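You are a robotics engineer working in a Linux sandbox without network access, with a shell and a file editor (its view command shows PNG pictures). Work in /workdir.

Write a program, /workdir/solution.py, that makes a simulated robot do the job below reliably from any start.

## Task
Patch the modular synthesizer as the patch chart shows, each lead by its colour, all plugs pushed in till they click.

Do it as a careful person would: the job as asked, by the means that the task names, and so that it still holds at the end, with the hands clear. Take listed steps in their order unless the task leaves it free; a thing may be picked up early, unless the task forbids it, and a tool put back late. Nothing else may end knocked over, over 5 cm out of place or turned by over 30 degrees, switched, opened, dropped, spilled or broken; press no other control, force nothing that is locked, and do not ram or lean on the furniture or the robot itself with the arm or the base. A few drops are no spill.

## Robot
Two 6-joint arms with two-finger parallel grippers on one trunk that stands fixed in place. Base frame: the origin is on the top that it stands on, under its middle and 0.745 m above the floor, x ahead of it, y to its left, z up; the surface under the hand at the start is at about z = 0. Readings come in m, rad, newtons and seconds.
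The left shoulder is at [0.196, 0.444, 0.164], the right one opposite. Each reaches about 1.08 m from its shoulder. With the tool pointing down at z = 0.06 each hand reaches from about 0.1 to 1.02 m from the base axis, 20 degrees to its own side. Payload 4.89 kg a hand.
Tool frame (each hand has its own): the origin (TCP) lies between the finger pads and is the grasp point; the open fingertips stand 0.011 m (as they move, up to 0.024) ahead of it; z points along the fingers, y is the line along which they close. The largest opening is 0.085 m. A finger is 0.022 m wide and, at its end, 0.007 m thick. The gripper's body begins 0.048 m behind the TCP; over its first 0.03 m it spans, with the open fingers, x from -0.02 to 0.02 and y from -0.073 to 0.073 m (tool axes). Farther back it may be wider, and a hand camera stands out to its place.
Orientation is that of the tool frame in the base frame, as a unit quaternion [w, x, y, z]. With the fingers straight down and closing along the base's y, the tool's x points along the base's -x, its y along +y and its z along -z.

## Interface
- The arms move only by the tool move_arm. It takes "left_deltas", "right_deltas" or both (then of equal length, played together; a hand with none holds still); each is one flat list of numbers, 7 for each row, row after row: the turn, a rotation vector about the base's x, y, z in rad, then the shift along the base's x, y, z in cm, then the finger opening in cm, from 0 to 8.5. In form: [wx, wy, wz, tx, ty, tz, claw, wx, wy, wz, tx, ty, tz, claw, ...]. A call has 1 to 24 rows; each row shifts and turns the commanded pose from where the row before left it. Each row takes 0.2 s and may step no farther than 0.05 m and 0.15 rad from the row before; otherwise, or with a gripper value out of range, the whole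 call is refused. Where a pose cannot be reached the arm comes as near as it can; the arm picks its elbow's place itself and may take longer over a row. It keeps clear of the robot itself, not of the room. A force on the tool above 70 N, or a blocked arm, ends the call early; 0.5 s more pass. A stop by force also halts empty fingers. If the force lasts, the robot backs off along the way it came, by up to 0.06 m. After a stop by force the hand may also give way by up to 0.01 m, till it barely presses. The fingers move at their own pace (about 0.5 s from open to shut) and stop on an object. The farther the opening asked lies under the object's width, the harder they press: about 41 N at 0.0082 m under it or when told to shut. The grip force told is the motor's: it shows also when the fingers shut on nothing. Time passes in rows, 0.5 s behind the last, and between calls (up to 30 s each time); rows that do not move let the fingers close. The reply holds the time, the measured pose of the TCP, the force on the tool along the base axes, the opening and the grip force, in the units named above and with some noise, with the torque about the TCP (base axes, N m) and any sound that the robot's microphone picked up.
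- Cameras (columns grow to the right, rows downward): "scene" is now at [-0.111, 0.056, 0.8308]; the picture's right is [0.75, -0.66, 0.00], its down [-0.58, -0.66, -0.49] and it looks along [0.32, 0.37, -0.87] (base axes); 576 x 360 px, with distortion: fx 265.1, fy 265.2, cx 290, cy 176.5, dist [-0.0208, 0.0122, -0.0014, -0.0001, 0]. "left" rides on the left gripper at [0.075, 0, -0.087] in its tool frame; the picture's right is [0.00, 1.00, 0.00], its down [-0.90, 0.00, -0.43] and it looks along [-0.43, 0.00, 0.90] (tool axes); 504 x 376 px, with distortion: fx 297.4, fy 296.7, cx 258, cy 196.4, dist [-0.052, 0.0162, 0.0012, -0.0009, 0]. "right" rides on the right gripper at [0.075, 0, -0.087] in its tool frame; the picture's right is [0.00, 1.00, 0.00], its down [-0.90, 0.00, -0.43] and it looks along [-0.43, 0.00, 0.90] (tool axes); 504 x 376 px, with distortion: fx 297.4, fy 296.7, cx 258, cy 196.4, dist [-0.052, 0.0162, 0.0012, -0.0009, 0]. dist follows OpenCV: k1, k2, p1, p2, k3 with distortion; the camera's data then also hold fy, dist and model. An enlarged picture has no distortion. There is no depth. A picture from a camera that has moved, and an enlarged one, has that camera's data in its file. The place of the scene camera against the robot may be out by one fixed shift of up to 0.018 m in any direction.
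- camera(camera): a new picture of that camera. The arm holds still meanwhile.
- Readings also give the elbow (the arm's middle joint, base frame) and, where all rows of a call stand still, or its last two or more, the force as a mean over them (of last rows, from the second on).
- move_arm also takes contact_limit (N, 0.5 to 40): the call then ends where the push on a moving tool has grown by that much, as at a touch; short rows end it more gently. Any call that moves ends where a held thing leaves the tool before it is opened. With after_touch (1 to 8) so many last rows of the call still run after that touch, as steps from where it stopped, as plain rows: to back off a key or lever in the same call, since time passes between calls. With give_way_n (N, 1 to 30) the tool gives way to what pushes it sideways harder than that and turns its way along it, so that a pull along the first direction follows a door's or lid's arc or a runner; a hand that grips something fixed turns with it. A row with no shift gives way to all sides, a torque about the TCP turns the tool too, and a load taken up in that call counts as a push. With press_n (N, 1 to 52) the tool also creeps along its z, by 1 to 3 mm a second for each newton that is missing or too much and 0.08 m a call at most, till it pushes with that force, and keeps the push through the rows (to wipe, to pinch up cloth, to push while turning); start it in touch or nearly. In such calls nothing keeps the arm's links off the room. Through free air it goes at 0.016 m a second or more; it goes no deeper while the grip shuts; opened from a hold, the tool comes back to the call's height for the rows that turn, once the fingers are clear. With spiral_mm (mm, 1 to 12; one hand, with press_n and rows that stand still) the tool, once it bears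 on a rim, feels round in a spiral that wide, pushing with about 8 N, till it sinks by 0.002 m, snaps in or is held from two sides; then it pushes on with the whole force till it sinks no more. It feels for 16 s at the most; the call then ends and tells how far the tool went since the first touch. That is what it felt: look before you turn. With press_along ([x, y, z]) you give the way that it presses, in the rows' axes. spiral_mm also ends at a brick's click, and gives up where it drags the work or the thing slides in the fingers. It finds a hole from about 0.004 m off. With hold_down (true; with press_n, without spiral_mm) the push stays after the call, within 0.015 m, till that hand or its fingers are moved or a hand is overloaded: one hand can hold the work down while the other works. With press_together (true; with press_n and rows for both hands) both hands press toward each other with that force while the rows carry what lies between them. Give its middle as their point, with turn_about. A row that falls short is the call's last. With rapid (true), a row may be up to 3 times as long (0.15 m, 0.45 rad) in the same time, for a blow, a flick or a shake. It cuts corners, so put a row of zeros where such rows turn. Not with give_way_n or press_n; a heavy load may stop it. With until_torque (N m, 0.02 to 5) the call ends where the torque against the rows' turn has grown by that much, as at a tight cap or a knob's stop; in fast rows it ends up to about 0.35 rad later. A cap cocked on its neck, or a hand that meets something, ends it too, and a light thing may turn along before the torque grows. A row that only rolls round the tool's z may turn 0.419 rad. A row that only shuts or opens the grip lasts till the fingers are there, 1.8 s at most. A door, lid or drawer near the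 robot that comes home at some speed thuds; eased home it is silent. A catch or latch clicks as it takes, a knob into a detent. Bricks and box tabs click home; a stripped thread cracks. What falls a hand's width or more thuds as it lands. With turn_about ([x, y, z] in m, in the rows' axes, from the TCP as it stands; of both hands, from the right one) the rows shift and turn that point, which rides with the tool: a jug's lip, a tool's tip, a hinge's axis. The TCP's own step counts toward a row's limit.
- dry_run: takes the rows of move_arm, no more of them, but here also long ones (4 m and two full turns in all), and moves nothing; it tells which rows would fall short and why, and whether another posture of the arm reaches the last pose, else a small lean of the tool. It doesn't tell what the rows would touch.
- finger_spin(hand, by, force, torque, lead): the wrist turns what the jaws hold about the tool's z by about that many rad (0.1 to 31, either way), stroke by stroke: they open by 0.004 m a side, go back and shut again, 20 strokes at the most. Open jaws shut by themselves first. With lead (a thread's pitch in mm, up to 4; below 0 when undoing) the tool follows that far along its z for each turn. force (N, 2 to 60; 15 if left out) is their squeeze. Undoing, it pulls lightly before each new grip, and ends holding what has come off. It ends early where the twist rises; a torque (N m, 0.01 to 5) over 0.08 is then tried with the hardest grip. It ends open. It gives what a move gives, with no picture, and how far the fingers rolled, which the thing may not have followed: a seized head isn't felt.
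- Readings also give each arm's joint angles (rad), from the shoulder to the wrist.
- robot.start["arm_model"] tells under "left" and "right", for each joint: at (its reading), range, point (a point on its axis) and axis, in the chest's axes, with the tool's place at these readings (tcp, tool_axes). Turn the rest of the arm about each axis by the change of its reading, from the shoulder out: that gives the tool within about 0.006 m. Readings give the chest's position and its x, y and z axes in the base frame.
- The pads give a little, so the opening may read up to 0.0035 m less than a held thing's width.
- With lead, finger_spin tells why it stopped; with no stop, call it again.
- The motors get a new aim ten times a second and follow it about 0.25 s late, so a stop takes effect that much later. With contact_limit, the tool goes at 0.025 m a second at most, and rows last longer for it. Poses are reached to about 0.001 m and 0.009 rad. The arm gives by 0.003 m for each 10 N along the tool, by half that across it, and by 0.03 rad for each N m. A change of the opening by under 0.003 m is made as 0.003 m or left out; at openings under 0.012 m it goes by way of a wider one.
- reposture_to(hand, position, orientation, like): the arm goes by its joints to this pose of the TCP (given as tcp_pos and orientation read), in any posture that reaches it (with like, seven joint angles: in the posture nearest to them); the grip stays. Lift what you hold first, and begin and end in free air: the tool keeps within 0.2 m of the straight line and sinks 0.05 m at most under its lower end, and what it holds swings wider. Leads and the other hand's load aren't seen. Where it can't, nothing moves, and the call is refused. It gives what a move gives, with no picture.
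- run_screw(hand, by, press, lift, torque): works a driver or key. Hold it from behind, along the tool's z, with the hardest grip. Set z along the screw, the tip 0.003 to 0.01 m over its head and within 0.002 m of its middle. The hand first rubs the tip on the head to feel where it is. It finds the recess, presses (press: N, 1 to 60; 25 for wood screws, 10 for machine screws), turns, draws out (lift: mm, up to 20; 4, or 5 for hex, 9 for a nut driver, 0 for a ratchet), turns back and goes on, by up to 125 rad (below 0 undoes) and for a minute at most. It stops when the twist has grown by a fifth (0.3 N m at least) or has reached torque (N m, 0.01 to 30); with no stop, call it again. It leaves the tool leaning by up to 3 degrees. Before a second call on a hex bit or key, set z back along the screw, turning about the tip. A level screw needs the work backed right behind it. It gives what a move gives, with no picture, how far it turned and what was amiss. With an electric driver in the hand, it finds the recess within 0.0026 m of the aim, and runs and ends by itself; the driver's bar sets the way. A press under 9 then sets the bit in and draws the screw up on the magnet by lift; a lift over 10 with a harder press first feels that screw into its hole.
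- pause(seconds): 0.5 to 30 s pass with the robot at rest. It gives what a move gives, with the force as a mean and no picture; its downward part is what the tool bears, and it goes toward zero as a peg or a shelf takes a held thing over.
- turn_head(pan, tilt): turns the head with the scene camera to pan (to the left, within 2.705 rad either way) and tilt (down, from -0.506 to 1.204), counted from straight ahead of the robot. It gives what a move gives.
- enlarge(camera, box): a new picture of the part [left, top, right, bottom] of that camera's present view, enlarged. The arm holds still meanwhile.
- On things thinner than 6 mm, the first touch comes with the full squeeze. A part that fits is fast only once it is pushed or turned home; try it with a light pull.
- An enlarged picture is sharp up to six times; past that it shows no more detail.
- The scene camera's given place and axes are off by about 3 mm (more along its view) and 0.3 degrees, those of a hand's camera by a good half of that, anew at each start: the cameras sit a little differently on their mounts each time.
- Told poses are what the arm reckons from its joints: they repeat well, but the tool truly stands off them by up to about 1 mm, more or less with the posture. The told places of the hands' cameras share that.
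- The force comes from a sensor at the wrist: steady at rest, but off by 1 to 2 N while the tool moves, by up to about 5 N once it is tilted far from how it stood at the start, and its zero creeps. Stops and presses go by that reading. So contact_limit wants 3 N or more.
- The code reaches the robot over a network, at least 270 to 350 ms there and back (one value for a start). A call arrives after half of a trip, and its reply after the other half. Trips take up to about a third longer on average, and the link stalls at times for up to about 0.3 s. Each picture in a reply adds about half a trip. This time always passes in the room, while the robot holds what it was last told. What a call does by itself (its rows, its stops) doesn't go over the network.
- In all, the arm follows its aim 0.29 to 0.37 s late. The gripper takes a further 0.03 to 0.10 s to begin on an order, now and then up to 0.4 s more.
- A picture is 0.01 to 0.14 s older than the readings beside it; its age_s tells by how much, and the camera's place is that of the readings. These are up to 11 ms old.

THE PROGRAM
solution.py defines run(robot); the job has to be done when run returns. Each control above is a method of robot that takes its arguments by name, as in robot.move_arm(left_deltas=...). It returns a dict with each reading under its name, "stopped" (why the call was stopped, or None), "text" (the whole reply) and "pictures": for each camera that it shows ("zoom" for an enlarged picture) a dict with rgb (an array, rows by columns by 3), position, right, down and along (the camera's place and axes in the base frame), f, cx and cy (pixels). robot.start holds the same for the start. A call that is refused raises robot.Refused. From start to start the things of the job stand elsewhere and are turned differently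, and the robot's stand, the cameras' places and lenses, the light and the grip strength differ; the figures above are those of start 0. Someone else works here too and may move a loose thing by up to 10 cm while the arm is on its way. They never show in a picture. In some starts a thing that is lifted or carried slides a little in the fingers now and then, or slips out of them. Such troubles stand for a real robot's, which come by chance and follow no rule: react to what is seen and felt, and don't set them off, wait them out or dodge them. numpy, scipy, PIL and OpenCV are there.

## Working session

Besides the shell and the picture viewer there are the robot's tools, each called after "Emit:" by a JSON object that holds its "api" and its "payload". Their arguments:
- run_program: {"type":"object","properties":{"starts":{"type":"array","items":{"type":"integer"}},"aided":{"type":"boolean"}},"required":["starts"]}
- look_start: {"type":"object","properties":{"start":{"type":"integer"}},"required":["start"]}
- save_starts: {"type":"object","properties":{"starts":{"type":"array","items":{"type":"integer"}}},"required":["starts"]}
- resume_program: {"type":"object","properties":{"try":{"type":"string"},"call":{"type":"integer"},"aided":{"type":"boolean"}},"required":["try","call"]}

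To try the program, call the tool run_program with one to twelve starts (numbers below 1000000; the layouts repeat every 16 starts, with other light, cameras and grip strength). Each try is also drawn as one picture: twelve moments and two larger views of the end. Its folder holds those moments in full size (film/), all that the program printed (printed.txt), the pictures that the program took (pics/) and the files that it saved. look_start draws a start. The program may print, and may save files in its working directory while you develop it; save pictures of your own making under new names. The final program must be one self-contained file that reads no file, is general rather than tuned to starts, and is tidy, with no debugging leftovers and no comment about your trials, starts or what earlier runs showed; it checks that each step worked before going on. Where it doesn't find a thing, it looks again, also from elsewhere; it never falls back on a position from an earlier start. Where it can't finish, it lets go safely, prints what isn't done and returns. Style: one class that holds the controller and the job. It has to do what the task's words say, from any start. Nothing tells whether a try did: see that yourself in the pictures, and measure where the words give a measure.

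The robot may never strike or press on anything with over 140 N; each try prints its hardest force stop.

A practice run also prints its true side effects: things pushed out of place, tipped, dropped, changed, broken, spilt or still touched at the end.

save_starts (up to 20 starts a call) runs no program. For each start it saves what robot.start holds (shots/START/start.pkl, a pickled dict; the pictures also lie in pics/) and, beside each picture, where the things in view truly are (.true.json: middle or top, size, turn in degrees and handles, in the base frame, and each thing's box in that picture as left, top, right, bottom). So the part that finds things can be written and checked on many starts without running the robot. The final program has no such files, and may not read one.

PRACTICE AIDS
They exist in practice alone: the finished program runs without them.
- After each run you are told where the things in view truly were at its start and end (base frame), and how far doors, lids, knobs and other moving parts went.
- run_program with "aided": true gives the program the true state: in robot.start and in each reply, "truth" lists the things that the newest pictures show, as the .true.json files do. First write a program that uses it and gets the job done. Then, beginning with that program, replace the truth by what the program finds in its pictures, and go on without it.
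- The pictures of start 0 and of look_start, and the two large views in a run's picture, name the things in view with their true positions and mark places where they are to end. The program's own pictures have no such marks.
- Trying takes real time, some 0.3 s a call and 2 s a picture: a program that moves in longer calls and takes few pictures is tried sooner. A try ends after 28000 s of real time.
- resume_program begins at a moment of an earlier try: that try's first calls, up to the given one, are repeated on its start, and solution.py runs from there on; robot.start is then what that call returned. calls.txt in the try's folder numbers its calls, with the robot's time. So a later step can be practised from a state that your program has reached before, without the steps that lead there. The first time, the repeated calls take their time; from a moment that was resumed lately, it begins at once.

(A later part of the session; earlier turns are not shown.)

```bash
cd /workdir && cat src/a_head.py src/b_ctl.py
```

```text
"""Patches a modular synthesizer as its patch chart shows.

The left hand does the work. It picks a plug up from above, the right hand holds
the plug by its pin for a moment, and the left hand takes it again nearly along
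its axis, so that it can stand the plug in its jack and push it home.
"""
import cv2
import numpy as np
from scipy.ndimage import gaussian_filter, map_coordinates
from scipy.optimize import least_squares
from scipy.spatial.transform import Rotation

X, Y, UP = np.eye(3)
HANDS = ("left", "right")

# Arms: link lengths, and the mirror that turns the left arm into the right one.
UPPER_ARM, FOREARM, SIDESTEP, WRIST, TOOL = 0.425, 0.392, 0.134, 0.1, 0.242
MIRROR = {"left": np.array([1.0, -1.0, 1.0]), "right": np.ones(3)}
FINGERTIP = 0.0245      # ahead of the TCP, with the fingers nearly shut
COLUMN, SHOULDER, ARM, ELBOW, LOWER_ARM, WRIST_1, WRIST_2, FLANGE, GRIPPER = range(9)
# The spheres (x, y, z, radius) round the gripper that the robot keeps off its own body.
BULK = np.array([[0, y, z, 0.042] for y in (-0.05, 0.05) for z in (-0.06, -0.03, 0)]
                + [[0, 0, -0.07, 0.08], [0, 0, -0.12, 0.08], [-0.042, 0, -0.1, 0.08]])
MAST = np.array([[-0.18 * z, 0, z, 0.075] for z in np.arange(0.05, 0.9, 0.05)])
# The right half of the table holds other people's things: boxes (low, high) that the arms stay out of.
KEEP_OUT = np.array([[[0.15, -0.9, -1], [0.8, -0.04, 0.1]], [[0.5, -0.9, -1], [0.8, -0.08, 0.27]]])
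BENCH = np.array([[-0.1, -0.1, -1], [0.7, 0.95, 1]])        # where a lead can lie
UNSEEN = np.array([[0.3, -0.1, -1], [0.8, 0.95, 0.28]])     # kept out of till the chart is found
REST = {"left": np.array([0.42, 0.45, 0.45]), "right": np.array([0.42, -0.2, 0.45])}

# Synthesizer, in its own frame: x toward the knobs, y toward the first module.
PANEL_Z, MODULE = 0.055, 0.0762
CASE = np.array([0.085, 0.166, PANEL_Z])
JACKS = np.array([[x, (1.5 - module) * MODULE + y, PANEL_Z] for module in range(4)
                  for x, y in ((-0.003, MODULE / 4), (-0.025, -MODULE / 4), (-0.049, MODULE / 4))])
KNOBS = np.array([[0.038, (3.5 - k) * MODULE / 2, PANEL_Z] for k in range(8)])
RING, HOLE = 0.0055, 0.0023

# Patch chart: half its footprint and its height. Its face leans away from the robot and
# bears a drawing of the panel, with a legend of the leads' colours below that.
CHART = np.array([0.097, 0.21, 0.265])
CHART_LEAN, DRAWING_SCALE, DRAWING_MIDDLE = np.radians(60), 1.113, np.array([-0.002, 0, 0.164])
LEGEND = np.array([[-0.0904 - 0.02 * row, 0.1617, 0] for row in range(4)])

# Plugs are placed by the middle of the barrel's front face and the way the pin points.
PIN, BARREL, BARREL_RADIUS, PLUG_BODY = 0.014, 0.024, 0.006, 0.036
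BARREL_RIMS = np.array([[0, 0.0049], [0.001, 0.0059], [0.023, 0.0059], [0.024, 0.0049]])    # (behind the front, radius)
SLEEVE_RIMS = np.array([[0.024, 0.0042], [0.036, 0.0027]])
COLOURS = {"red": (1, 14), "yellow": (53, 14), "green": (128, 28), "blue": (222, 18)}     # hue and tolerance, in degrees
# The grip for plugging in: the angle between tool and plug, the place on the barrel, the fingers' overlap.
PLUG_GRIP, HALFWAY_GRIP = (np.radians(25), 0.019, 0.008), (np.radians(62), 0.016, 0.005)
OPEN = 0.024            # the fingers' opening round a plug
# A cord runs straight on to TAIL behind a plug's front. The two such points of a lead may be SLACK apart.
TAIL, SLACK = 0.066, 0.175


class Trouble(Exception):
    """A step did not work."""


class NoWay(Trouble):
    """An arm cannot get to a pose; it has not moved."""


def unit(v):
    return v / np.linalg.norm(v, axis=-1, keepdims=True)


def dot(a, b):
    return (a * b).sum(-1)


def turn(rotation_vector):
    return Rotation.from_rotvec(rotation_vector).as_matrix()


def heading(azimuth, elevation=0.0):
    """The unit vector with this azimuth and elevation."""
    azimuth, elevation = np.broadcast_arrays(azimuth, elevation)
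    flat = np.cos(elevation)
    return np.stack([np.cos(azimuth) * flat, np.sin(azimuth) * flat, np.sin(elevation)], -1)


def frame(z, x):
    """The rotation with this z axis whose x axis lies nearest to x."""
    z = unit(np.asarray(z, float))
    x = unit(x - z * dot(x, z)[..., None])
    return np.stack([x, np.cross(z, x), z + 0 * x], -1)


def grid(*ranges):
    """Every combination of the given values, as one flat array for each range."""
    return [g.ravel() for g in np.meshgrid(*ranges, indexing="ij")]


def box_distance(points, low, high):
    d = np.maximum(low - points, points - high)
    return np.linalg.norm(np.maximum(d, 0), axis=-1) + np.minimum(d.max(-1), 0)


def sphere_gap(centres_a, radii_a, centres_b, radii_b):
    """The least gap between two sets of spheres."""
    square = (dot(centres_a, centres_a)[..., :, None] + dot(centres_b, centres_b)[..., None, :]
              - 2 * centres_a @ np.swapaxes(centres_b, -1, -2))
    return (np.sqrt(np.maximum(square, 0)) - radii_a[:, None] - radii_b).min((-1, -2))


def placed(points, place):
    """Points of a thing that stands at place (x, y, yaw), in the base frame."""
    return points @ turn(place[2] * UP).T + [place[0], place[1], 0]


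def local(points, place):
    """Points of the base frame as a thing at place (x, y, yaw) has them."""
    return (points - [place[0], place[1], 0]) @ turn(place[2] * UP)


def hold_for(angle, place, overlap):
    """A plug's front and axis in the tool frame, gripped at this angle and place with this overlap."""
    axis = heading(0, np.pi / 2 - angle)
    return np.multiply.outer(FINGERTIP - overlap, UP) + np.asarray(place)[..., None] * axis, axis


def gripping(front, axis, side, hold):
    """The tool pose that has a plug, held so, at this pose, with the hand toward this side of it."""
    rotation = frame(axis, side) @ np.swapaxes(frame(hold[1], np.cross(Y, hold[1])), -1, -2)
    return front - dot(rotation, hold[0][..., None, :]), rotation


def sample(image, pixels, outside=np.nan):
    return map_coordinates(image, [pixels[..., 1], pixels[..., 0]], order=1, cval=outside)


class Patcher:
    """The controller of both arms, and the job."""

    def __init__(self, robot):
        self.robot = robot
        self.state = dict(robot.start)
        self.random = np.random.default_rng(0)
        chest = np.array(self.state["chest position"])
        model = self.state["arm_model"]
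        self.shoulder = {h: chest + model[h]["point"][0] for h in HANDS}
        self.limits = {h: np.delete(model[h]["range"], 2, 0).T for h in HANDS}
        self.claw = {h: min(0.085, self.state[h + "_finger_gap"]) for h in HANDS}
        lens = self.state["pictures"]["left"]
        position, rotation = self.pose("left")
        self.lens = lens
        self.eye = rotation.T @ (lens["position"] - position)
        self.eye_axes = rotation.T @ np.column_stack([lens["right"], lens["down"], lens["along"]])
        self.eye_error = np.zeros(6)
        self.white = np.ones(3)
        self.synth = None
        self.chart = None
        self.leads = []
        self.seated = {}        # jack: colour
        self.hold = None        # front and axis of the plug in the left hand, in the tool frame
        self.tether = None      # the point that the cord of that plug is tied to

    # ------------------------------------------------------------------ kinematics

    def pose(self, hand):
        w, x, y, z = self.state[hand + "_orientation"]
        return np.array(self.state[hand + "_tcp_pos"]), Rotation.from_quat([x, y, z, w]).as_matrix()

    def joints(self, hand):
        return np.delete(self.state[hand + "_joint angles"], 2)

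    def inverse(self, hand, position, rotation):
        """Joint angles for tool poses, elbow up; NaN where out of reach."""
        mirror = MIRROR[hand]
        x, z = rotation[..., 0] * mirror, rotation[..., 2] * mirror
        wrist = (position - self.shoulder[hand]) * mirror - TOOL * z
        with np.errstate(invalid="ignore", divide="ignore"):
            swing = (np.arctan2(wrist[..., 1], wrist[..., 0])
                     - np.arcsin(SIDESTEP / np.hypot(wrist[..., 0], wrist[..., 1])))
            ahead = heading(swing)
            side = np.cross(UP, ahead)
            link = unit(np.cross(z, side))
            far, high = dot(wrist - WRIST * link, ahead), (wrist - WRIST * link)[..., 2]
            bend = np.arccos((far ** 2 + high ** 2 - UPPER_ARM ** 2 - FOREARM ** 2) / (2 * UPPER_ARM * FOREARM))
            lift = np.arctan2(far, high) - np.arctan2(FOREARM * np.sin(bend), UPPER_ARM + FOREARM * np.cos(bend))
            pitch = lift + bend + np.arctan2(link[..., 2], dot(link, ahead))
            pitch = (pitch + 1.35) % (2 * np.pi) - 1.35
            yaw = np.arccos(np.clip(dot(z, side), -1, 1))
            roll = np.arctan2(dot(x, np.cross(link, z)), -dot(x, link))
        return np.stack([swing, lift, bend, pitch, yaw, roll], -1)

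    def forward(self, hand, joints):
        """Tool poses for joint angles, and the arm as capsules (ends, radius, number of spheres)."""
        swing, lift, bend, pitch, yaw, roll = np.moveaxis(joints, -1, 0)
        ahead = heading(swing)
        side = np.cross(UP, ahead)
        upper, lower = heading(swing, np.pi / 2 - lift), heading(swing, np.pi / 2 - lift - bend)
        link = heading(swing, pitch - lift - bend)
        z = np.cos(yaw)[..., None] * side + np.sin(yaw)[..., None] * np.cross(side, link)
        x = np.sin(roll)[..., None] * np.cross(link, z) - np.cos(roll)[..., None] * link
        side, upper, lower, link, z, x = (v * MIRROR[hand] for v in (side, upper, lower, link, z, x))
        root = self.shoulder[hand] + 0 * side
        elbow = root + UPPER_ARM * upper
        knuckle = elbow + FOREARM * lower
        wrist = knuckle + SIDESTEP * side + WRIST * link
        capsules = [(root - 0.14 * UP, root + 0.01 * UP, 0.07, 3),
                    (root + 0.04 * side, root + 0.158 * side, 0.06, 3),
                    (root + 0.138 * side + 0.07 * upper, elbow + 0.138 * side, 0.05, 7),
                    (elbow + 0.027 * side, elbow + 0.147 * side, 0.058, 3),
                    (elbow + 0.007 * side, knuckle + 0.007 * side, 0.04, 9),
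                    (knuckle - 0.015 * side, knuckle + 0.127 * side, 0.04, 4),
                    (wrist - 0.112 * link, wrist, 0.04, 4),
                    (wrist - 0.02 * z, wrist + 0.11 * z, 0.04, 5)]
        return wrist + TOOL * z, frame(z, x), capsules

    @staticmethod
    def gripper_spheres(opening):
        """The gripper as spheres (x, y, z, radius) in its tool frame."""
        half = opening / 2
        spheres = [(0, 0, -0.125, 0.04), (0.08, 0, -0.096, 0.021), (0.055, 0, -0.113, 0.012)]
        for s in (-1, 1):
            spheres += [(0, s * 0.018, -0.068, 0.02), (0, s * 0.025, -0.088, 0.02),
                        (-0.042, s * 0.008, -0.09, 0.016), (-0.042, s * 0.008, -0.108, 0.016)]
            for t in (-1, 1):
                spheres += [(t * 0.0105, s * (half + y), FINGERTIP, 0) for y in (0, 0.007)]
                spheres += [(t * 0.007, s * (half + 0.0035), z, 0.004) for z in (0.019, 0.012, 0.005, -0.003)]
                spheres += [(t * 0.005, s * (half + 0.007), -0.016, 0.009),
                            (t * 0.005, s * (half + 0.023), -0.026, 0.009),
                            (t * 0.008, s * (0.7 * half + 0.009), -0.037, 0.011),
                            (t * 0.008, s * (0.6 * half + 0.036), -0.043, 0.011),
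                            (t * 0.008, s * (0.35 * half + 0.048), -0.063, 0.012)]
        return np.array(spheres)

    def body(self, hand, joints, opening=None):
        """Arm and gripper, as it is or empty with this opening, as spheres: their centres, radii and parts."""
        position, rotation, capsules = self.forward(hand, joints)
        gripper = self.gripper_spheres(max(self.claw[hand], 0.012) if opening is None else opening)
        if hand == "left" and opening is None and self.hold is not None:
            gripper = np.vstack([gripper, np.r_[self.hold[0] + (PIN - 0.003) * self.hold[1], 0.004]])
        centres = np.stack([a + (b - a) * t for a, b, _, n in capsules for t in np.linspace(0, 1, n)], -2)
        centres = np.concatenate([centres, position[..., None, :] + gripper[:, :3] @ np.swapaxes(rotation, -1, -2)], -2)
        counts = [c[3] for c in capsules]
        radii = np.r_[np.repeat([c[2] for c in capsules], counts), gripper[:, 3]]
        return centres, radii, np.repeat(np.arange(9), counts + [len(gripper)])

    def chart_distance(self, points):
        if self.chart is None:
            return box_distance(points, *UNSEEN)
        p = local(points, self.chart)
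        return np.maximum(box_distance(p, -CHART, CHART), (p + CHART[0] * X) @ heading(np.pi, np.pi / 2 - CHART_LEAN))

    def jack_distance(self, points, height):
        """How far points are from the seated plugs, taken to be this high."""
        feet = placed(JACKS[list(self.seated)], self.synth)
        offsets = points[..., None, :] - feet
        offsets[..., 2] = np.maximum(offsets[..., 2] - height, 0)
        return np.linalg.norm(offsets, axis=-1).min(-1, initial=1) - BARREL_RADIUS

    def obstacle_distance(self, points):
        """How far points are from the table and all that stands on it."""
        distances = [points[..., 2], self.chart_distance(points)] + [box_distance(points, *box) for box in KEEP_OUT]
        if self.synth is not None:
            p = local(points, self.synth)
            knobs = np.hypot(p[..., 0] - KNOBS[0, 0], p[..., 1] % (MODULE / 2) - MODULE / 4) - 0.008
            distances += [box_distance(p, -CASE, CASE), self.jack_distance(points, PLUG_BODY - BARREL_RADIUS),
                          np.maximum(knobs, box_distance(p, -CASE, CASE + [0, 0, 0.013]))]
        return np.min(distances, 0)

    def bulk(self, hand, joints):
        position, rotation, _ = self.forward(hand, joints)
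        return position[..., None, :] + BULK[:, :3] @ np.swapaxes(rotation, -1, -2), BULK[:, 3]

    def leeway(self, hand, joints, opening=None, partner=None):
        """What is left, in metres, of the room that postures need; below zero they will not do.

        With postures of the other arm given as partner, the two grippers are meant to meet.
        """
        centres, radii, part = self.body(hand, joints, opening)
        other = HANDS[hand == "left"]
        posture = self.joints(other) if partner is None else partner
        others, other_radii, other_part = self.body(other, posture)

        def own(which):
            return centres[..., which, :], radii[which]

        def foreign(which):
            return others[..., which, :], other_radii[which]

        moving, thick = own(part > SHOULDER)
        clearance = np.select([thick > 0.03, thick > 0], [0.015, 0.002], 0.001)
        low, high = self.limits[hand]
        margins = [(self.obstacle_distance(moving) - thick - clearance).min(-1),
                   sphere_gap(moving, thick, MAST[:, :3], MAST[:, 3]),
                   sphere_gap(*own(part <= ARM), *own(part >= WRIST_1)) - 0.033,
                   sphere_gap(*own(part <= ARM), *self.bulk(hand, joints)),
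                   sphere_gap(*own(part == LOWER_ARM), *own(part >= FLANGE)) - 0.015,
                   sphere_gap(*own(part < GRIPPER), others, other_radii) - 0.035,
                   sphere_gap(*own(part < FLANGE), *self.bulk(other, posture)),
                   sphere_gap(*foreign(other_part < FLANGE), *self.bulk(hand, joints)),
                   0.3 * (np.minimum(joints - low, high - joints).min(-1) - 0.03),
                   0.3 * (np.sin(joints[..., 4]) - 0.25),
                   0.3 * (joints[..., 2] - 0.35)]
        if partner is None:
            margins.append(sphere_gap(*own(part == GRIPPER), others, other_radii) - 0.02)
        return np.nan_to_num(np.min(margins, 0), nan=-1.0)

    # ------------------------------------------------------------------ motion

    def call(self, name, **arguments):
        reply = getattr(self.robot, name)(**arguments)
        self.state.update(reply)
        return reply

    def rows(self, hand, positions, rotations):
        """The rows that lead from where the tool is through these poses."""
        position, rotation = self.pose(hand)
        shifts = np.diff([position, *positions], axis=0)
        chain = Rotation.from_matrix([rotation, *rotations])
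        turns = (chain[1:] * chain[:-1].inv()).as_rotvec()
        return np.column_stack([turns, 100 * shifts, np.full(len(shifts), 100 * self.claw[hand])])

    def allowed(self, hand, path):
        """Whether the robot itself would follow a path in joint space."""
        picks = np.unique(np.linspace(0, len(path) - 1, 25).round().astype(int))[1:]
        rows = self.rows(hand, *self.forward(hand, path[picks])[:2])
        return "every row is in reach" in self.robot.dry_run(**{hand + "_deltas": rows.ravel().tolist()})

    def follow(self, hand, positions, rotations, **options):
        """Plays one row for each pose; returns the last reply, early where a call is stopped."""
        rows = self.rows(hand, positions, rotations)
        for first in range(0, len(rows), 24):
            reply = self.call("move_arm", **{hand + "_deltas": rows[first:first + 24].ravel().tolist()}, **options)
            if reply["stopped"]:
                break
        return reply

    def line(self, hand, position, rotation=None, step=0.03, **options):
        """Moves the tool straight to a pose."""
        start, facing = self.pose(hand)
        swing = np.zeros(3) if rotation is None else Rotation.from_matrix(rotation @ facing.T).as_rotvec()
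        count = int(max(np.linalg.norm(position - start) / step, np.linalg.norm(swing) / 0.12)) + 1
        share = np.arange(1, count + 1)[:, None] / count
        return self.follow(hand, start + share * (position - start), turn(share * swing) @ facing, **options)

    def reach(self, hand, position, rotation=None, **options):
        """Moves the tool straight to a pose at which it has to arrive."""
        reply = self.line(hand, position, rotation, **options)
        if reply["stopped"] or np.linalg.norm(self.pose(hand)[0] - position) > 0.004:
            raise Trouble(f"the {hand} hand was held up")

    def shift(self, hand, by, **options):
        return self.line(hand, self.pose(hand)[0] + by, **options)

    def grip(self, hand, opening):
        """Sets the fingers and returns the gap that they reach."""
        self.claw[hand] = opening
        return self.shift(hand, np.zeros(3))[hand + "_finger_gap"]

    @staticmethod
    def joint_path(corners, step):
        legs = [np.linspace(a, b, int(np.abs(b - a).max() / step) + 2)[1:] for a, b in zip(corners, corners[1:])]
        return np.vstack([corners[0], *legs])

    def routes(self, hand, start, goal):
        """Lists of postures to pass between two others, the plainest first."""
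        positions, rotations, _ = self.forward(hand, np.array([start, goal]))
        share = np.linspace(0, 1, 22)[1:-1, None]
        swing = Rotation.from_matrix(rotations[1] @ rotations[0].T).as_rotvec()
        straight = self.inverse(hand, positions[0] + share * np.diff(positions, axis=0), turn(share * swing) @ rotations[0])
        if np.abs(np.diff([start, *straight, goal], axis=0)).max() < 0.3:
            yield straight
        yield []
        for rise in (0.05, 0.1, 0.2):
            raised = self.inverse(hand, positions + rise * UP, rotations)
            yield from (raised[:1], raised[1:], raised)
        share = np.linspace(0, 1, 10)[1:-1, None]
        rotations = self.forward(hand, start + share * (goal - start))[1]
        for k in range(40):
            bulge = np.sin(np.pi * share) * self.random.normal(0, 0.003 * k, 3)
            route = self.inverse(hand, positions[0] + share * np.diff(positions, axis=0) + bulge, rotations)
            if np.abs(np.diff([start, *route, goal], axis=0)).max() < 0.9:
                yield route
        for k in range(300):
            yield [start + (goal - start) * t + self.random.normal(0, 0.1 + 0.003 * k, 6) * [1, 0.6, 0.6, 1, 1, 0.5]
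                   for t in ([0.5], [0.3, 0.7])[k % 2]]

    def stretch(self, positions, rotations):
        """How much of a tethered cord's slack these poses of the left hand take."""
        return np.linalg.norm(positions + rotations @ (self.hold[0] - TAIL * self.hold[1]) - self.tether, axis=-1)

    def plan(self, hand, goal):
        """A path in joint space that keeps clear of everything, and within the cord's reach if tethered."""
        start = self.joints(hand)
        need = min(0.01, self.leeway(hand, np.array([start, goal])).min() - 0.001)
        refusals = 0
        for route in self.routes(hand, start, goal):
            if np.isnan(route).any():
                continue
            path = self.joint_path([start, *route, goal], 0.06)
            if hand == "left" and self.hold is not None and self.tether is not None:
                stretch = self.stretch(*self.forward(hand, path)[:2])
                if stretch.max() > max(SLACK, stretch[0], stretch[-1]) + 0.005:
                    continue
            if self.leeway(hand, path).min() >= need:
                if self.allowed(hand, path):
                    return self.joint_path([start, *route, goal], 0.004)
                refusals += 1
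                self.note("refused", self.leeway(hand, goal), goal)
                if refusals == 4:
                    break
        raise NoWay(f"no free way for the {hand} arm")

    def travel(self, hand, position, rotation, speed=1.0):
        """Takes the tool to a pose by a planned path."""
        goal = self.inverse(hand, position, rotation)
        if self.leeway(hand, goal) < -0.02:
            raise NoWay(f"a pose is out of the {hand} arm's reach")
        path = self.plan(hand, goal)
        positions, rotations, _ = self.forward(hand, path)
        chain = Rotation.from_matrix(rotations)
        effort = np.max([np.linalg.norm(np.diff(positions, axis=0), axis=1) / 0.04,
                         (chain[1:] * chain[:-1].inv()).magnitude() / 0.125,
                         np.abs(np.diff(path, axis=0)).max(1) / 0.14], 0).cumsum() / speed
        marks = np.linspace(0, effort[-1], int(effort[-1]) + 2)[1:]
        rows = np.minimum(np.searchsorted(effort, marks) + 1, len(path) - 1)
        reply = self.follow(hand, positions[rows], rotations[rows])
        if reply["stopped"] or np.linalg.norm(self.pose(hand)[0] - position) > 0.01:
            raise Trouble(f"the {hand} arm did not arrive ({reply['stopped']})")


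    def travel_to_best(self, hand, positions, rotations, costs):
        """Takes the tool to the cheapest of these poses that it can get to, and returns its index."""
        order = [k for k in np.argsort(costs) if np.isfinite(costs[k])]
        for k in order[:3] + order[3::max(len(order) // 5, 1)]:
            try:
                self.travel(hand, positions[k], rotations[k])
                return k
            except NoWay:
                continue
        raise NoWay(f"the {hand} arm finds no pose that will do")

    def rest(self, hand):
        """Takes a hand up and out of the way."""
        self.travel(hand, REST[hand], frame(-UP, -X if hand == "left" else -Y))
```

```bash
cd /workdir && cat src/c_see.py src/d_plug.py
```

```text
    # ------------------------------------------------------------------ pictures

    def look(self, target=None, width=None):
        """A picture of the left hand's camera: all of its view, or this many metres round a target."""
        rows, columns = self.lens["rgb"].shape[:2]
        size = np.array([columns, rows], float)
        middle, half = size / 2, size / 2
        if target is not None:
            position, rotation = self.pose("left")
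            x, y, depth = (rotation.T @ (target - position) - self.eye) @ self.eye_axes
            half = half * np.clip(self.lens["f"] * width / depth / columns, 1 / 6, 1)
            middle = np.array([self.lens["cx"], self.lens["cy"]]) + self.lens["f"] * np.array([x, y]) / depth
            middle = np.clip(middle, half, size - half)
        box = np.clip([middle - half, middle + half], 0, size).ravel().tolist()
        return self.call("enlarge", camera="left", box=box)["pictures"]["zoom"]

    def camera(self, view, error=None):
        """Where the camera of a view stood and its axes, with the error of its mount taken out."""
        error = self.eye_error if error is None else error
        axes = np.column_stack([view["right"], view["down"], view["along"]])
        return view["position"] + axes @ error[:3], axes @ turn(error[3:])

    def project(self, view, points, error=None):
        origin, axes = self.camera(view, error)
        p = (points - origin) @ axes
        return view["f"] * p[..., :2] / np.maximum(p[..., 2:], 1e-3) + [view["cx"], view["cy"]]

    def ray(self, view, pixels):
        origin, axes = self.camera(view)
        return origin, unit((pixels - np.array([view["cx"], view["cy"]])) / view["f"] @ axes[:, :2].T + axes[:, 2])

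    def aim(self, target, distance, sight=-UP, turns=np.radians(np.arange(-180, 180, 20))):
        """Takes the camera to this distance from a target, looking about this way, the hand turned by one of these."""
        slant, azimuth, yaw = grid((0, 0.15, 0.3, 0.5), np.radians(np.arange(0, 360, 45)), turns)
        sights = unit(unit(sight) + slant[:, None] * heading(azimuth))
        rotations = frame(sights, -heading(yaw)) @ frame(self.eye_axes @ [0, -0.2, 1], X).T
        positions = target - distance * sights - rotations @ self.eye
        joints = self.inverse("left", positions, rotations)
        costs = 5 * slant + np.abs(joints - self.joints("left")).max(1)
        costs[(self.leeway("left", joints) < 0.008) | ((slant == 0) & (azimuth > 0))] = np.inf
        self.travel_to_best("left", positions, rotations, costs)

    def set_white(self, view):
        """Takes the camera's colour cast from the grey things in a view."""
        rgb = view["rgb"].reshape(-1, 3).astype(float)
        top = rgb.max(1)
        grey = rgb[(top > 60) & (top < 230) & (rgb.min(1) > 0.78 * top)]
        if len(grey) > 1000:
            self.white = np.median(grey / grey.mean(1, keepdims=True), 0)

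    def tint(self, view, colour):
        """How surely each pixel of a view has a lead's colour, from 0 to 1."""
        if colour not in view:
            rgb = np.minimum(view["rgb"] / self.white * self.white.max() / 255, 1)
            rgb = cv2.GaussianBlur(rgb.astype(np.float32), (0, 0), 0.6)
            hue, saturation, value = cv2.split(cv2.cvtColor(rgb, cv2.COLOR_RGB2HSV))
            middle, tolerance = COLOURS[colour]
            saturation *= (np.clip((tolerance - np.abs((hue - middle + 180) % 360 - 180)) / 4, 0, 1)
                           * np.clip((value - 0.05) / 0.05, 0, 1))
            peak = np.minimum(cv2.dilate(saturation, np.ones((7, 7))), 0.8)
            glare = np.sort(rgb, 2)[..., 1] > 0.95
            view[colour] = np.clip((saturation - np.where(glare, 0.14, np.maximum(0.58 * peak, 0.22))) / 0.12, 0, 1)
        return view[colour]

    # ------------------------------------------------------------------ the synthesizer and its chart

    @staticmethod
    def drawn(points):
        """Where the chart's drawing has points of the panel, in the chart's frame."""
        return DRAWING_MIDDLE + DRAWING_SCALE * (points[:, :1] * heading(0, CHART_LEAN) + points[:, 1:2] * Y)

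    def match_modules(self, view, on_chart):
        """Finds the light and dark modules, on the panel or in the chart's drawing: the score and the place."""
        def pattern(cell):
            u, v = grid(np.arange(-0.08 + cell / 2, 0.08, cell), np.arange(-0.17 + cell / 2, 0.17, cell))
            points = np.column_stack([u, v, np.full(len(u), PANEL_Z)])
            shade = np.where(np.floor(v / MODULE) % 2 == 1, 1.0, 0.2)
            shade[np.linalg.norm(points[:, None] - KNOBS, axis=-1).min(1) < 0.008] = 0.2
            shade[(np.abs(v) > 2 * MODULE) | (np.abs(u) > 0.074)] = 1.0 if on_chart else 0.3
            return self.drawn(points) if on_chart else points, unit(shade - shade.mean())

        def scores(points, shade, middles, yaw):
            seen = sample(grey, self.project(view, placed(points, (0, 0, yaw)) + middles[:, None] * [1, 1, 0]))
            inside = np.isfinite(seen)
            seen = np.nan_to_num(seen - np.nansum(seen, 1, keepdims=True) / np.maximum(inside.sum(1, keepdims=True), 1))
            return seen @ shade / (np.linalg.norm(seen, axis=1) + 1.0)

        grey = gaussian_filter(view["rgb"].mean(2), 1.5)
        rows, columns = grey.shape
        origin, rays = self.ray(view, np.column_stack(grid(np.arange(0.15 * columns, 0.85 * columns, 8),
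                                                           np.arange(0.1 * rows, 0.85 * rows, 8))))
        rays = rays[rays[:, 2] < -0.3]
        middles = origin + rays * ((DRAWING_MIDDLE[2] if on_chart else PANEL_Z) - origin[2]) / rays[:, 2:]
        yaws = np.radians(np.arange(-48, 49, 8))
        for cell, step in ((0.0132, 0.003), (0.004, 0.0007), (0.003, 0)):
            table = np.array([scores(*pattern(cell), middles, yaw) for yaw in yaws])
            best_yaw, best = np.unravel_index(table.argmax(), table.shape)
            place = np.r_[middles[best, :2], yaws[best_yaw]]
            offsets = step * np.arange(-4, 5)
            middles, yaws = middles[best] + np.column_stack(grid(offsets, offsets, [0])), place[2] + 8 * offsets
        return table.max(), place

    def read_chart(self, view, place):
        """The chart's leads in the legend's order, each as its colour and two jacks; None if unclear."""
        offsets = np.arange(-0.004, 0.0041, 0.001)
        shifts = np.column_stack(grid(offsets, offsets, [0]))
        disc = np.vstack([r * heading(np.linspace(0, 2 * np.pi, 8, endpoint=False)) for r in (0.001, 0.002)])

        def cover(spots, colour):
            points = (spots[:, None, None] + shifts[:, None] + disc).reshape(-1, 3)
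            seen = sample(self.tint(view, colour), self.project(view, placed(self.drawn(points), place)), 0)
            return seen.reshape(len(spots), len(shifts), -1).mean(-1)

        dots = np.array([cover(JACKS, colour) for colour in COLOURS])
        dots = dots[..., dots.max(0).sum(0).argmax()]
        dots = dots > np.maximum(0.4 * dots.max(1, keepdims=True), 0.2)
        rows = np.array([cover(LEGEND, colour).mean(1) for colour in COLOURS])
        order = rows.argmax(0)
        if (dots.sum(1) != 2).any() or dots.sum(0).max() > 1 or len(set(order)) < len(COLOURS) or rows.max(0).min() < 0.4:
            return None
        return [(list(COLOURS)[k], np.flatnonzero(dots[k]).tolist()) for k in order]

    def find_rings(self, view, place, reach):
        """The pixels of the free jacks that a view shows within reach of where they are expected."""
        grey = gaussian_filter(view["rgb"].mean(2), 0.7)
        circle = heading(np.linspace(0, 2 * np.pi, 32, endpoint=False))
        found = {}
        for jack, centre in enumerate(placed(JACKS, place)):
            if jack in self.seated or np.isnan(sample(grey, self.project(view, centre + 0.008 * circle))).any():
                continue
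            band = np.clip(1.2 * np.linalg.norm(centre - view["position"]) / view["f"], 0.0004, 0.001)
            for offsets in (np.arange(-reach, reach, 0.0005), np.linspace(-0.0005, 0.0005, 15)):
                dx, dy = grid(offsets, offsets)
                centres = centre + np.column_stack([dx, dy, 0 * dx])
                rim, hole = (np.nan_to_num(sample(grey, self.project(view, centres[:, None] + (r - band) * circle))
                                           - sample(grey, self.project(view, centres[:, None] + (r + band) * circle)))
                             for r in (RING, HOLE))
                scores = np.abs(np.tanh(rim / 40).mean(1)) + np.abs(np.tanh(hole / 40).mean(1))
                best = scores.argmax()
                centre = centres[best]
            if scores[best] > 0.8:
                found[jack] = self.project(view, centre)
        return found

    def fit_panel(self, views, place, reach, calibrate=False):
        """Fits the synthesizer's place to its jacks and, if asked, the camera's mount too. None if too few show."""
        seen = [(view, rings) for view in views if (rings := self.find_rings(view, place, reach))]

        def misses(p):
            error = p[3:] if calibrate else None
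            return np.vstack([(self.project(view, placed(JACKS[list(rings)], p), error) - list(rings.values()))
                              * np.linalg.norm(view["position"] - [p[0], p[1], PANEL_Z]) / view["f"]
                              for view, rings in seen])

        def residuals(p):
            return np.r_[misses(p).ravel() / 0.0003, p[3:] / np.repeat([0.001, 0.002], 3)[:len(p) - 3]]

        if sum(len(rings) for _, rings in seen) < 3:
            return None
        start = np.r_[place, self.eye_error] if calibrate else place
        fit = least_squares(residuals, start, loss="soft_l1", x_scale=1e-3).x
        good = np.linalg.norm(misses(fit), axis=1) < 0.001
        self.note("panel", fit * 1000, good.sum(), len(good), np.median(np.abs(misses(fit))) * 1000)
        if good.sum() < max(3, 0.6 * len(good)):
            return None
        if calibrate:
            self.eye_error = fit[3:]
        return fit[:3]

    # ------------------------------------------------------------------ seeing plugs

    def plug_score(self, views, colour, fronts, axes):
        """How well plugs at these poses fit the coloured shapes in the views; 1 is perfect."""
        inside = [(s, w) for s in (2, 7, 12, 17, 22) for w in (-4.3, 0, 4.3)] + [(s, 0) for s in (27, 30, 33)]
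        outside = [(s, w) for s in (2, 12, 22) for w in (-8, 8)] + [(s, w) for s in (30, 35) for w in (-5.5, 5.5)]
        outside += [(s, w) for s in (-5, -9) for w in (-3, 0, 3)]
        back, aside = 0.001 * np.array(inside + outside).T[..., None]
        weights = np.r_[np.full(len(inside), 1 / len(inside)), np.full(len(outside), -1 / len(outside))]
        total = 0
        for view in views:
            across = unit(np.cross(axes, fronts - view["position"]))
            points = fronts[:, None] - back * axes[:, None] + aside * across[:, None]
            total += sample(self.tint(view, colour), self.project(view, points), 0) @ weights
        return total / len(views)

    def outline(self, view, front, axis):
        """Points on a plug's outline in a view, and the outward directions there in the picture."""
        sight = unit(front - BARREL / 2 * axis - view["position"])
        across = unit(np.cross(axis, sight))
        ends = self.project(view, np.array([front - BARREL * axis, front, front + 0.005 * across]))
        forward = unit(ends[1] - ends[0])
        sideways = unit(ends[2] - ends[1] - forward * dot(ends[2] - ends[1], forward))
        circle = heading(np.linspace(0, 2 * np.pi, 96, endpoint=False))[:, :2] @ [across, np.cross(axis, across)]
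        rims = np.vstack([front - s * axis + r * circle for s, r in BARREL_RIMS])
        angles = np.radians([25, 35, 45, 55, 65, 75, 108, 116, 124] + [5, 15] * int(dot(axis, sight) > 0))
        angles = np.r_[angles, -angles][:, None]
        normals = np.cos(angles) * forward + np.sin(angles) * sideways
        points = rims[(normals @ self.project(view, rims).T).argmax(1)]
        sides = [(s, BARREL_RADIUS) for s in np.arange(0.002, 0.0225, 0.002)]
        sides += [(s, np.interp(s, *SLEEVE_RIMS.T)) for s in (0.03, 0.0315, 0.033, 0.0345)]
        return (np.vstack([points] + [front - s * axis + sign * r * across for s, r in sides for sign in (1, -1)]),
                np.vstack([normals] + [sideways, -sideways] * len(sides)))

    def find_edges(self, view, colour, points, normals, reach):
        """Where the colour ends near outline points: the pixels, and which of them were found."""
        scale = view["f"] / np.linalg.norm(points[0] - view["position"])
        offsets = np.linspace(-1, 1, 41) * max(reach * scale, 2.5)
        pixels = self.project(view, points)
        lines = pixels[:, None] + offsets[:, None] * normals[:, None]
        step, tint = 0.7 * normals[:, None], self.tint(view, colour)
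        channels = gaussian_filter(view["rgb"].astype(float), (0.8, 0.8, 0)).transpose(2, 0, 1)
        fall = np.nan_to_num(np.linalg.norm([sample(c, lines - step) - sample(c, lines + step) for c in channels], axis=0))
        fall *= (sample(tint, lines - 4 * step, 0) > 0.3) & (sample(tint, lines + 4 * step, 1) < 0.7)
        peak = fall.max(1, keepdims=True)
        weight = np.maximum(fall - 0.7 * peak, 0) * (np.abs(offsets - offsets[fall.argmax(1), None]) < 2) + 1e-9
        found = (peak[:, 0] > 3) & (np.abs(fall.argmax(1) - 20) < 20)
        return pixels + (weight @ offsets / weight.sum(1))[:, None] * normals, found

    def fit_plug(self, views, colour, front, axis, shifts, turns):
        """Refines a plug's pose; shifts and turns hold, as rows, how far it may well be off. Gives the score too."""
        def moved(p):
            middle = front - BARREL / 2 * axis + p[..., :3] @ shifts
            pointing = turn(p[..., 3:] @ turns) @ axis
            return middle + BARREL / 2 * pointing, pointing

        best = np.zeros(6)
        for spread in (1.2, 0.8, 0.5, 0.3, 0.2, 0.1):
            tries = np.vstack([best, best + spread * self.random.normal(size=(500, 6))])
            best = tries[(self.plug_score(views, colour, *moved(tries)) - 0.008 * dot(tries, tries)).argmax()]
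        for reach in (0.002, 0.001, 0.0006):
            here, pointing = moved(best)
            matches = []
            for view in views:
                points, normals = self.outline(view, here, pointing)
                edges, found = self.find_edges(view, colour, points, normals, reach)
                body = (points[found] - here) @ turn(best[3:] @ turns)
                noise = 0.4 + 0.00015 * view["f"] / np.linalg.norm(here - view["position"])
                matches.append((view, body, normals[found] / noise, edges[found]))

            def residuals(p):
                origin, rotation = moved(p)[0], turn(p[3:] @ turns)
                return np.concatenate([dot(self.project(view, origin + body @ rotation.T) - edges, normals)
                                       for view, body, normals, edges in matches] + [p])

            best = least_squares(residuals, best, loss="soft_l1").x
        front, axis = moved(best)
        return self.plug_score(views, colour, front[None], axis[None])[0], front, axis

    def support(self, points):
        """The height of what lies under points: the panel or the table."""
        return PANEL_Z * (np.abs(local(points, self.synth))[..., :2] < CASE[:2]).all(-1)

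    def spot_plugs(self, views, colour):
        """The loose plugs of a colour in the first view, placed with the help of the others; the likeliest first."""
        view, stereo = views[0], len(views) > 1
        mask = cv2.morphologyEx((self.tint(view, colour) > 0.5).astype(np.uint8), cv2.MORPH_CLOSE, np.ones((2, 2)))
        scale = view["f"] / view["position"][2]
        for jack in (j for j, c in self.seated.items() if c == colour):
            foot, top = self.project(view, placed(JACKS[jack] + [0 * UP, 0.028 * UP], self.synth))
            if np.abs([foot, top]).max() < 1e4:
                cv2.line(mask, foot.astype(int).tolist(), top.astype(int).tolist(), 0, int(0.02 * scale) + 1)
        thickness = cv2.GaussianBlur(cv2.distanceTransform(mask, cv2.DIST_L2, 5), (0, 0), 0.002 * scale)
        found = []
        for _ in range(30):
            row, column = np.unravel_index(thickness.argmax(), thickness.shape)
            radius = thickness[row, column]
            if radius < 0.0024 * scale:
                break
            cv2.circle(thickness, (int(column), int(row)), int(max(3.5 * radius, 0.016 * scale)), 0, -1)
            origin, ray = self.ray(view, np.array([column, row]))
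            heights = BARREL_RADIUS + np.arange(0.15, -0.001, -0.005)
            middles = origin + ray * (heights[:, None] - origin[2]) / min(ray[2], -0.1)
            aloft = heights - BARREL_RADIUS - self.support(middles)
            possible = np.logical_and.accumulate((self.chart_distance(middles) > 0) & (aloft > -0.001))
            possible &= (box_distance(middles, *BENCH) < 0) & (stereo | (aloft < 0.001))
            if not possible.any():
                continue
            tilts = np.radians([0, -25, 25, -50, -75] if stereo else [0])
            k, azimuth, tilt, slide = grid(np.flatnonzero(possible), np.radians(np.arange(0, 360, 12)), tilts,
                                           (-0.004, 0, 0.004))
            axes = heading(azimuth, tilt)
            fronts = middles[k] + (BARREL / 2 + slide[:, None]) * axes
            scores = self.plug_score(views, colour, fronts, axes)
            best = (scores - 0.5 * aloft[k] - 0.05 * np.abs(tilt)).argmax()
            if scores[best] > 0.5:
                found.append((scores[best], fronts[best], axes[best]))
        found.sort(key=lambda plug: -plug[0])
        middles = [front - BARREL / 2 * axis for _, front, axis in found]
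        return [plug for k, plug in enumerate(found) if all(np.linalg.norm(middles[k] - m) > 0.024 for m in middles[:k])]

    def front_edge(self, view, colour, front, axis):
        """How far a plug's front lies ahead of where it is expected, along its axis, and how clearly it shows."""
        points, normals = self.outline(view, front, axis)
        forward = unit(np.diff(self.project(view, np.array([front, front + PIN * axis])), axis=0)[0])
        arc = normals @ forward > 0.45
        slides = np.arange(-0.014, 0.014, 0.0001)
        pixels = self.project(view, points[arc] + slides[:, None, None] * axis)
        millimetre = 0.001 * view["f"] / np.linalg.norm(front - view["position"]) * normals[arc]
        tint = self.tint(view, colour)
        inside, outside = (np.mean([sample(tint, pixels + d * millimetre, 0) for d in steps], 0)
                           for steps in ((-0.15, -0.4, -1, -2.5), (0.15, 0.4, 1)))
        clearness = (inside - outside).mean(1)
        return slides[clearness.argmax()], clearness.max()

    def check_hold(self, colour):
        """Looks whether the plug in the left hand has slid along itself; notes it and returns how far."""
        position, rotation = self.pose("left")
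        front, axis = position + rotation @ self.hold[0], rotation @ self.hold[1]
        view = self.look(front - 0.008 * axis, 0.085)
        slide, clearness = self.front_edge(view, colour, front, axis)
        self.note("held", slide * 1000, float(clearness), self.true_hold(colour))
        self.keep(view, colour)
        if clearness < 0.3 or not self.holds("left", 2 * BARREL_RADIUS):
            raise Trouble(f"the {colour} plug is not in the fingers as it should be")
        if abs(slide) > 0.0012:
            self.hold = self.hold[0] + slide * self.hold[1], self.hold[1]
        return abs(slide)
```

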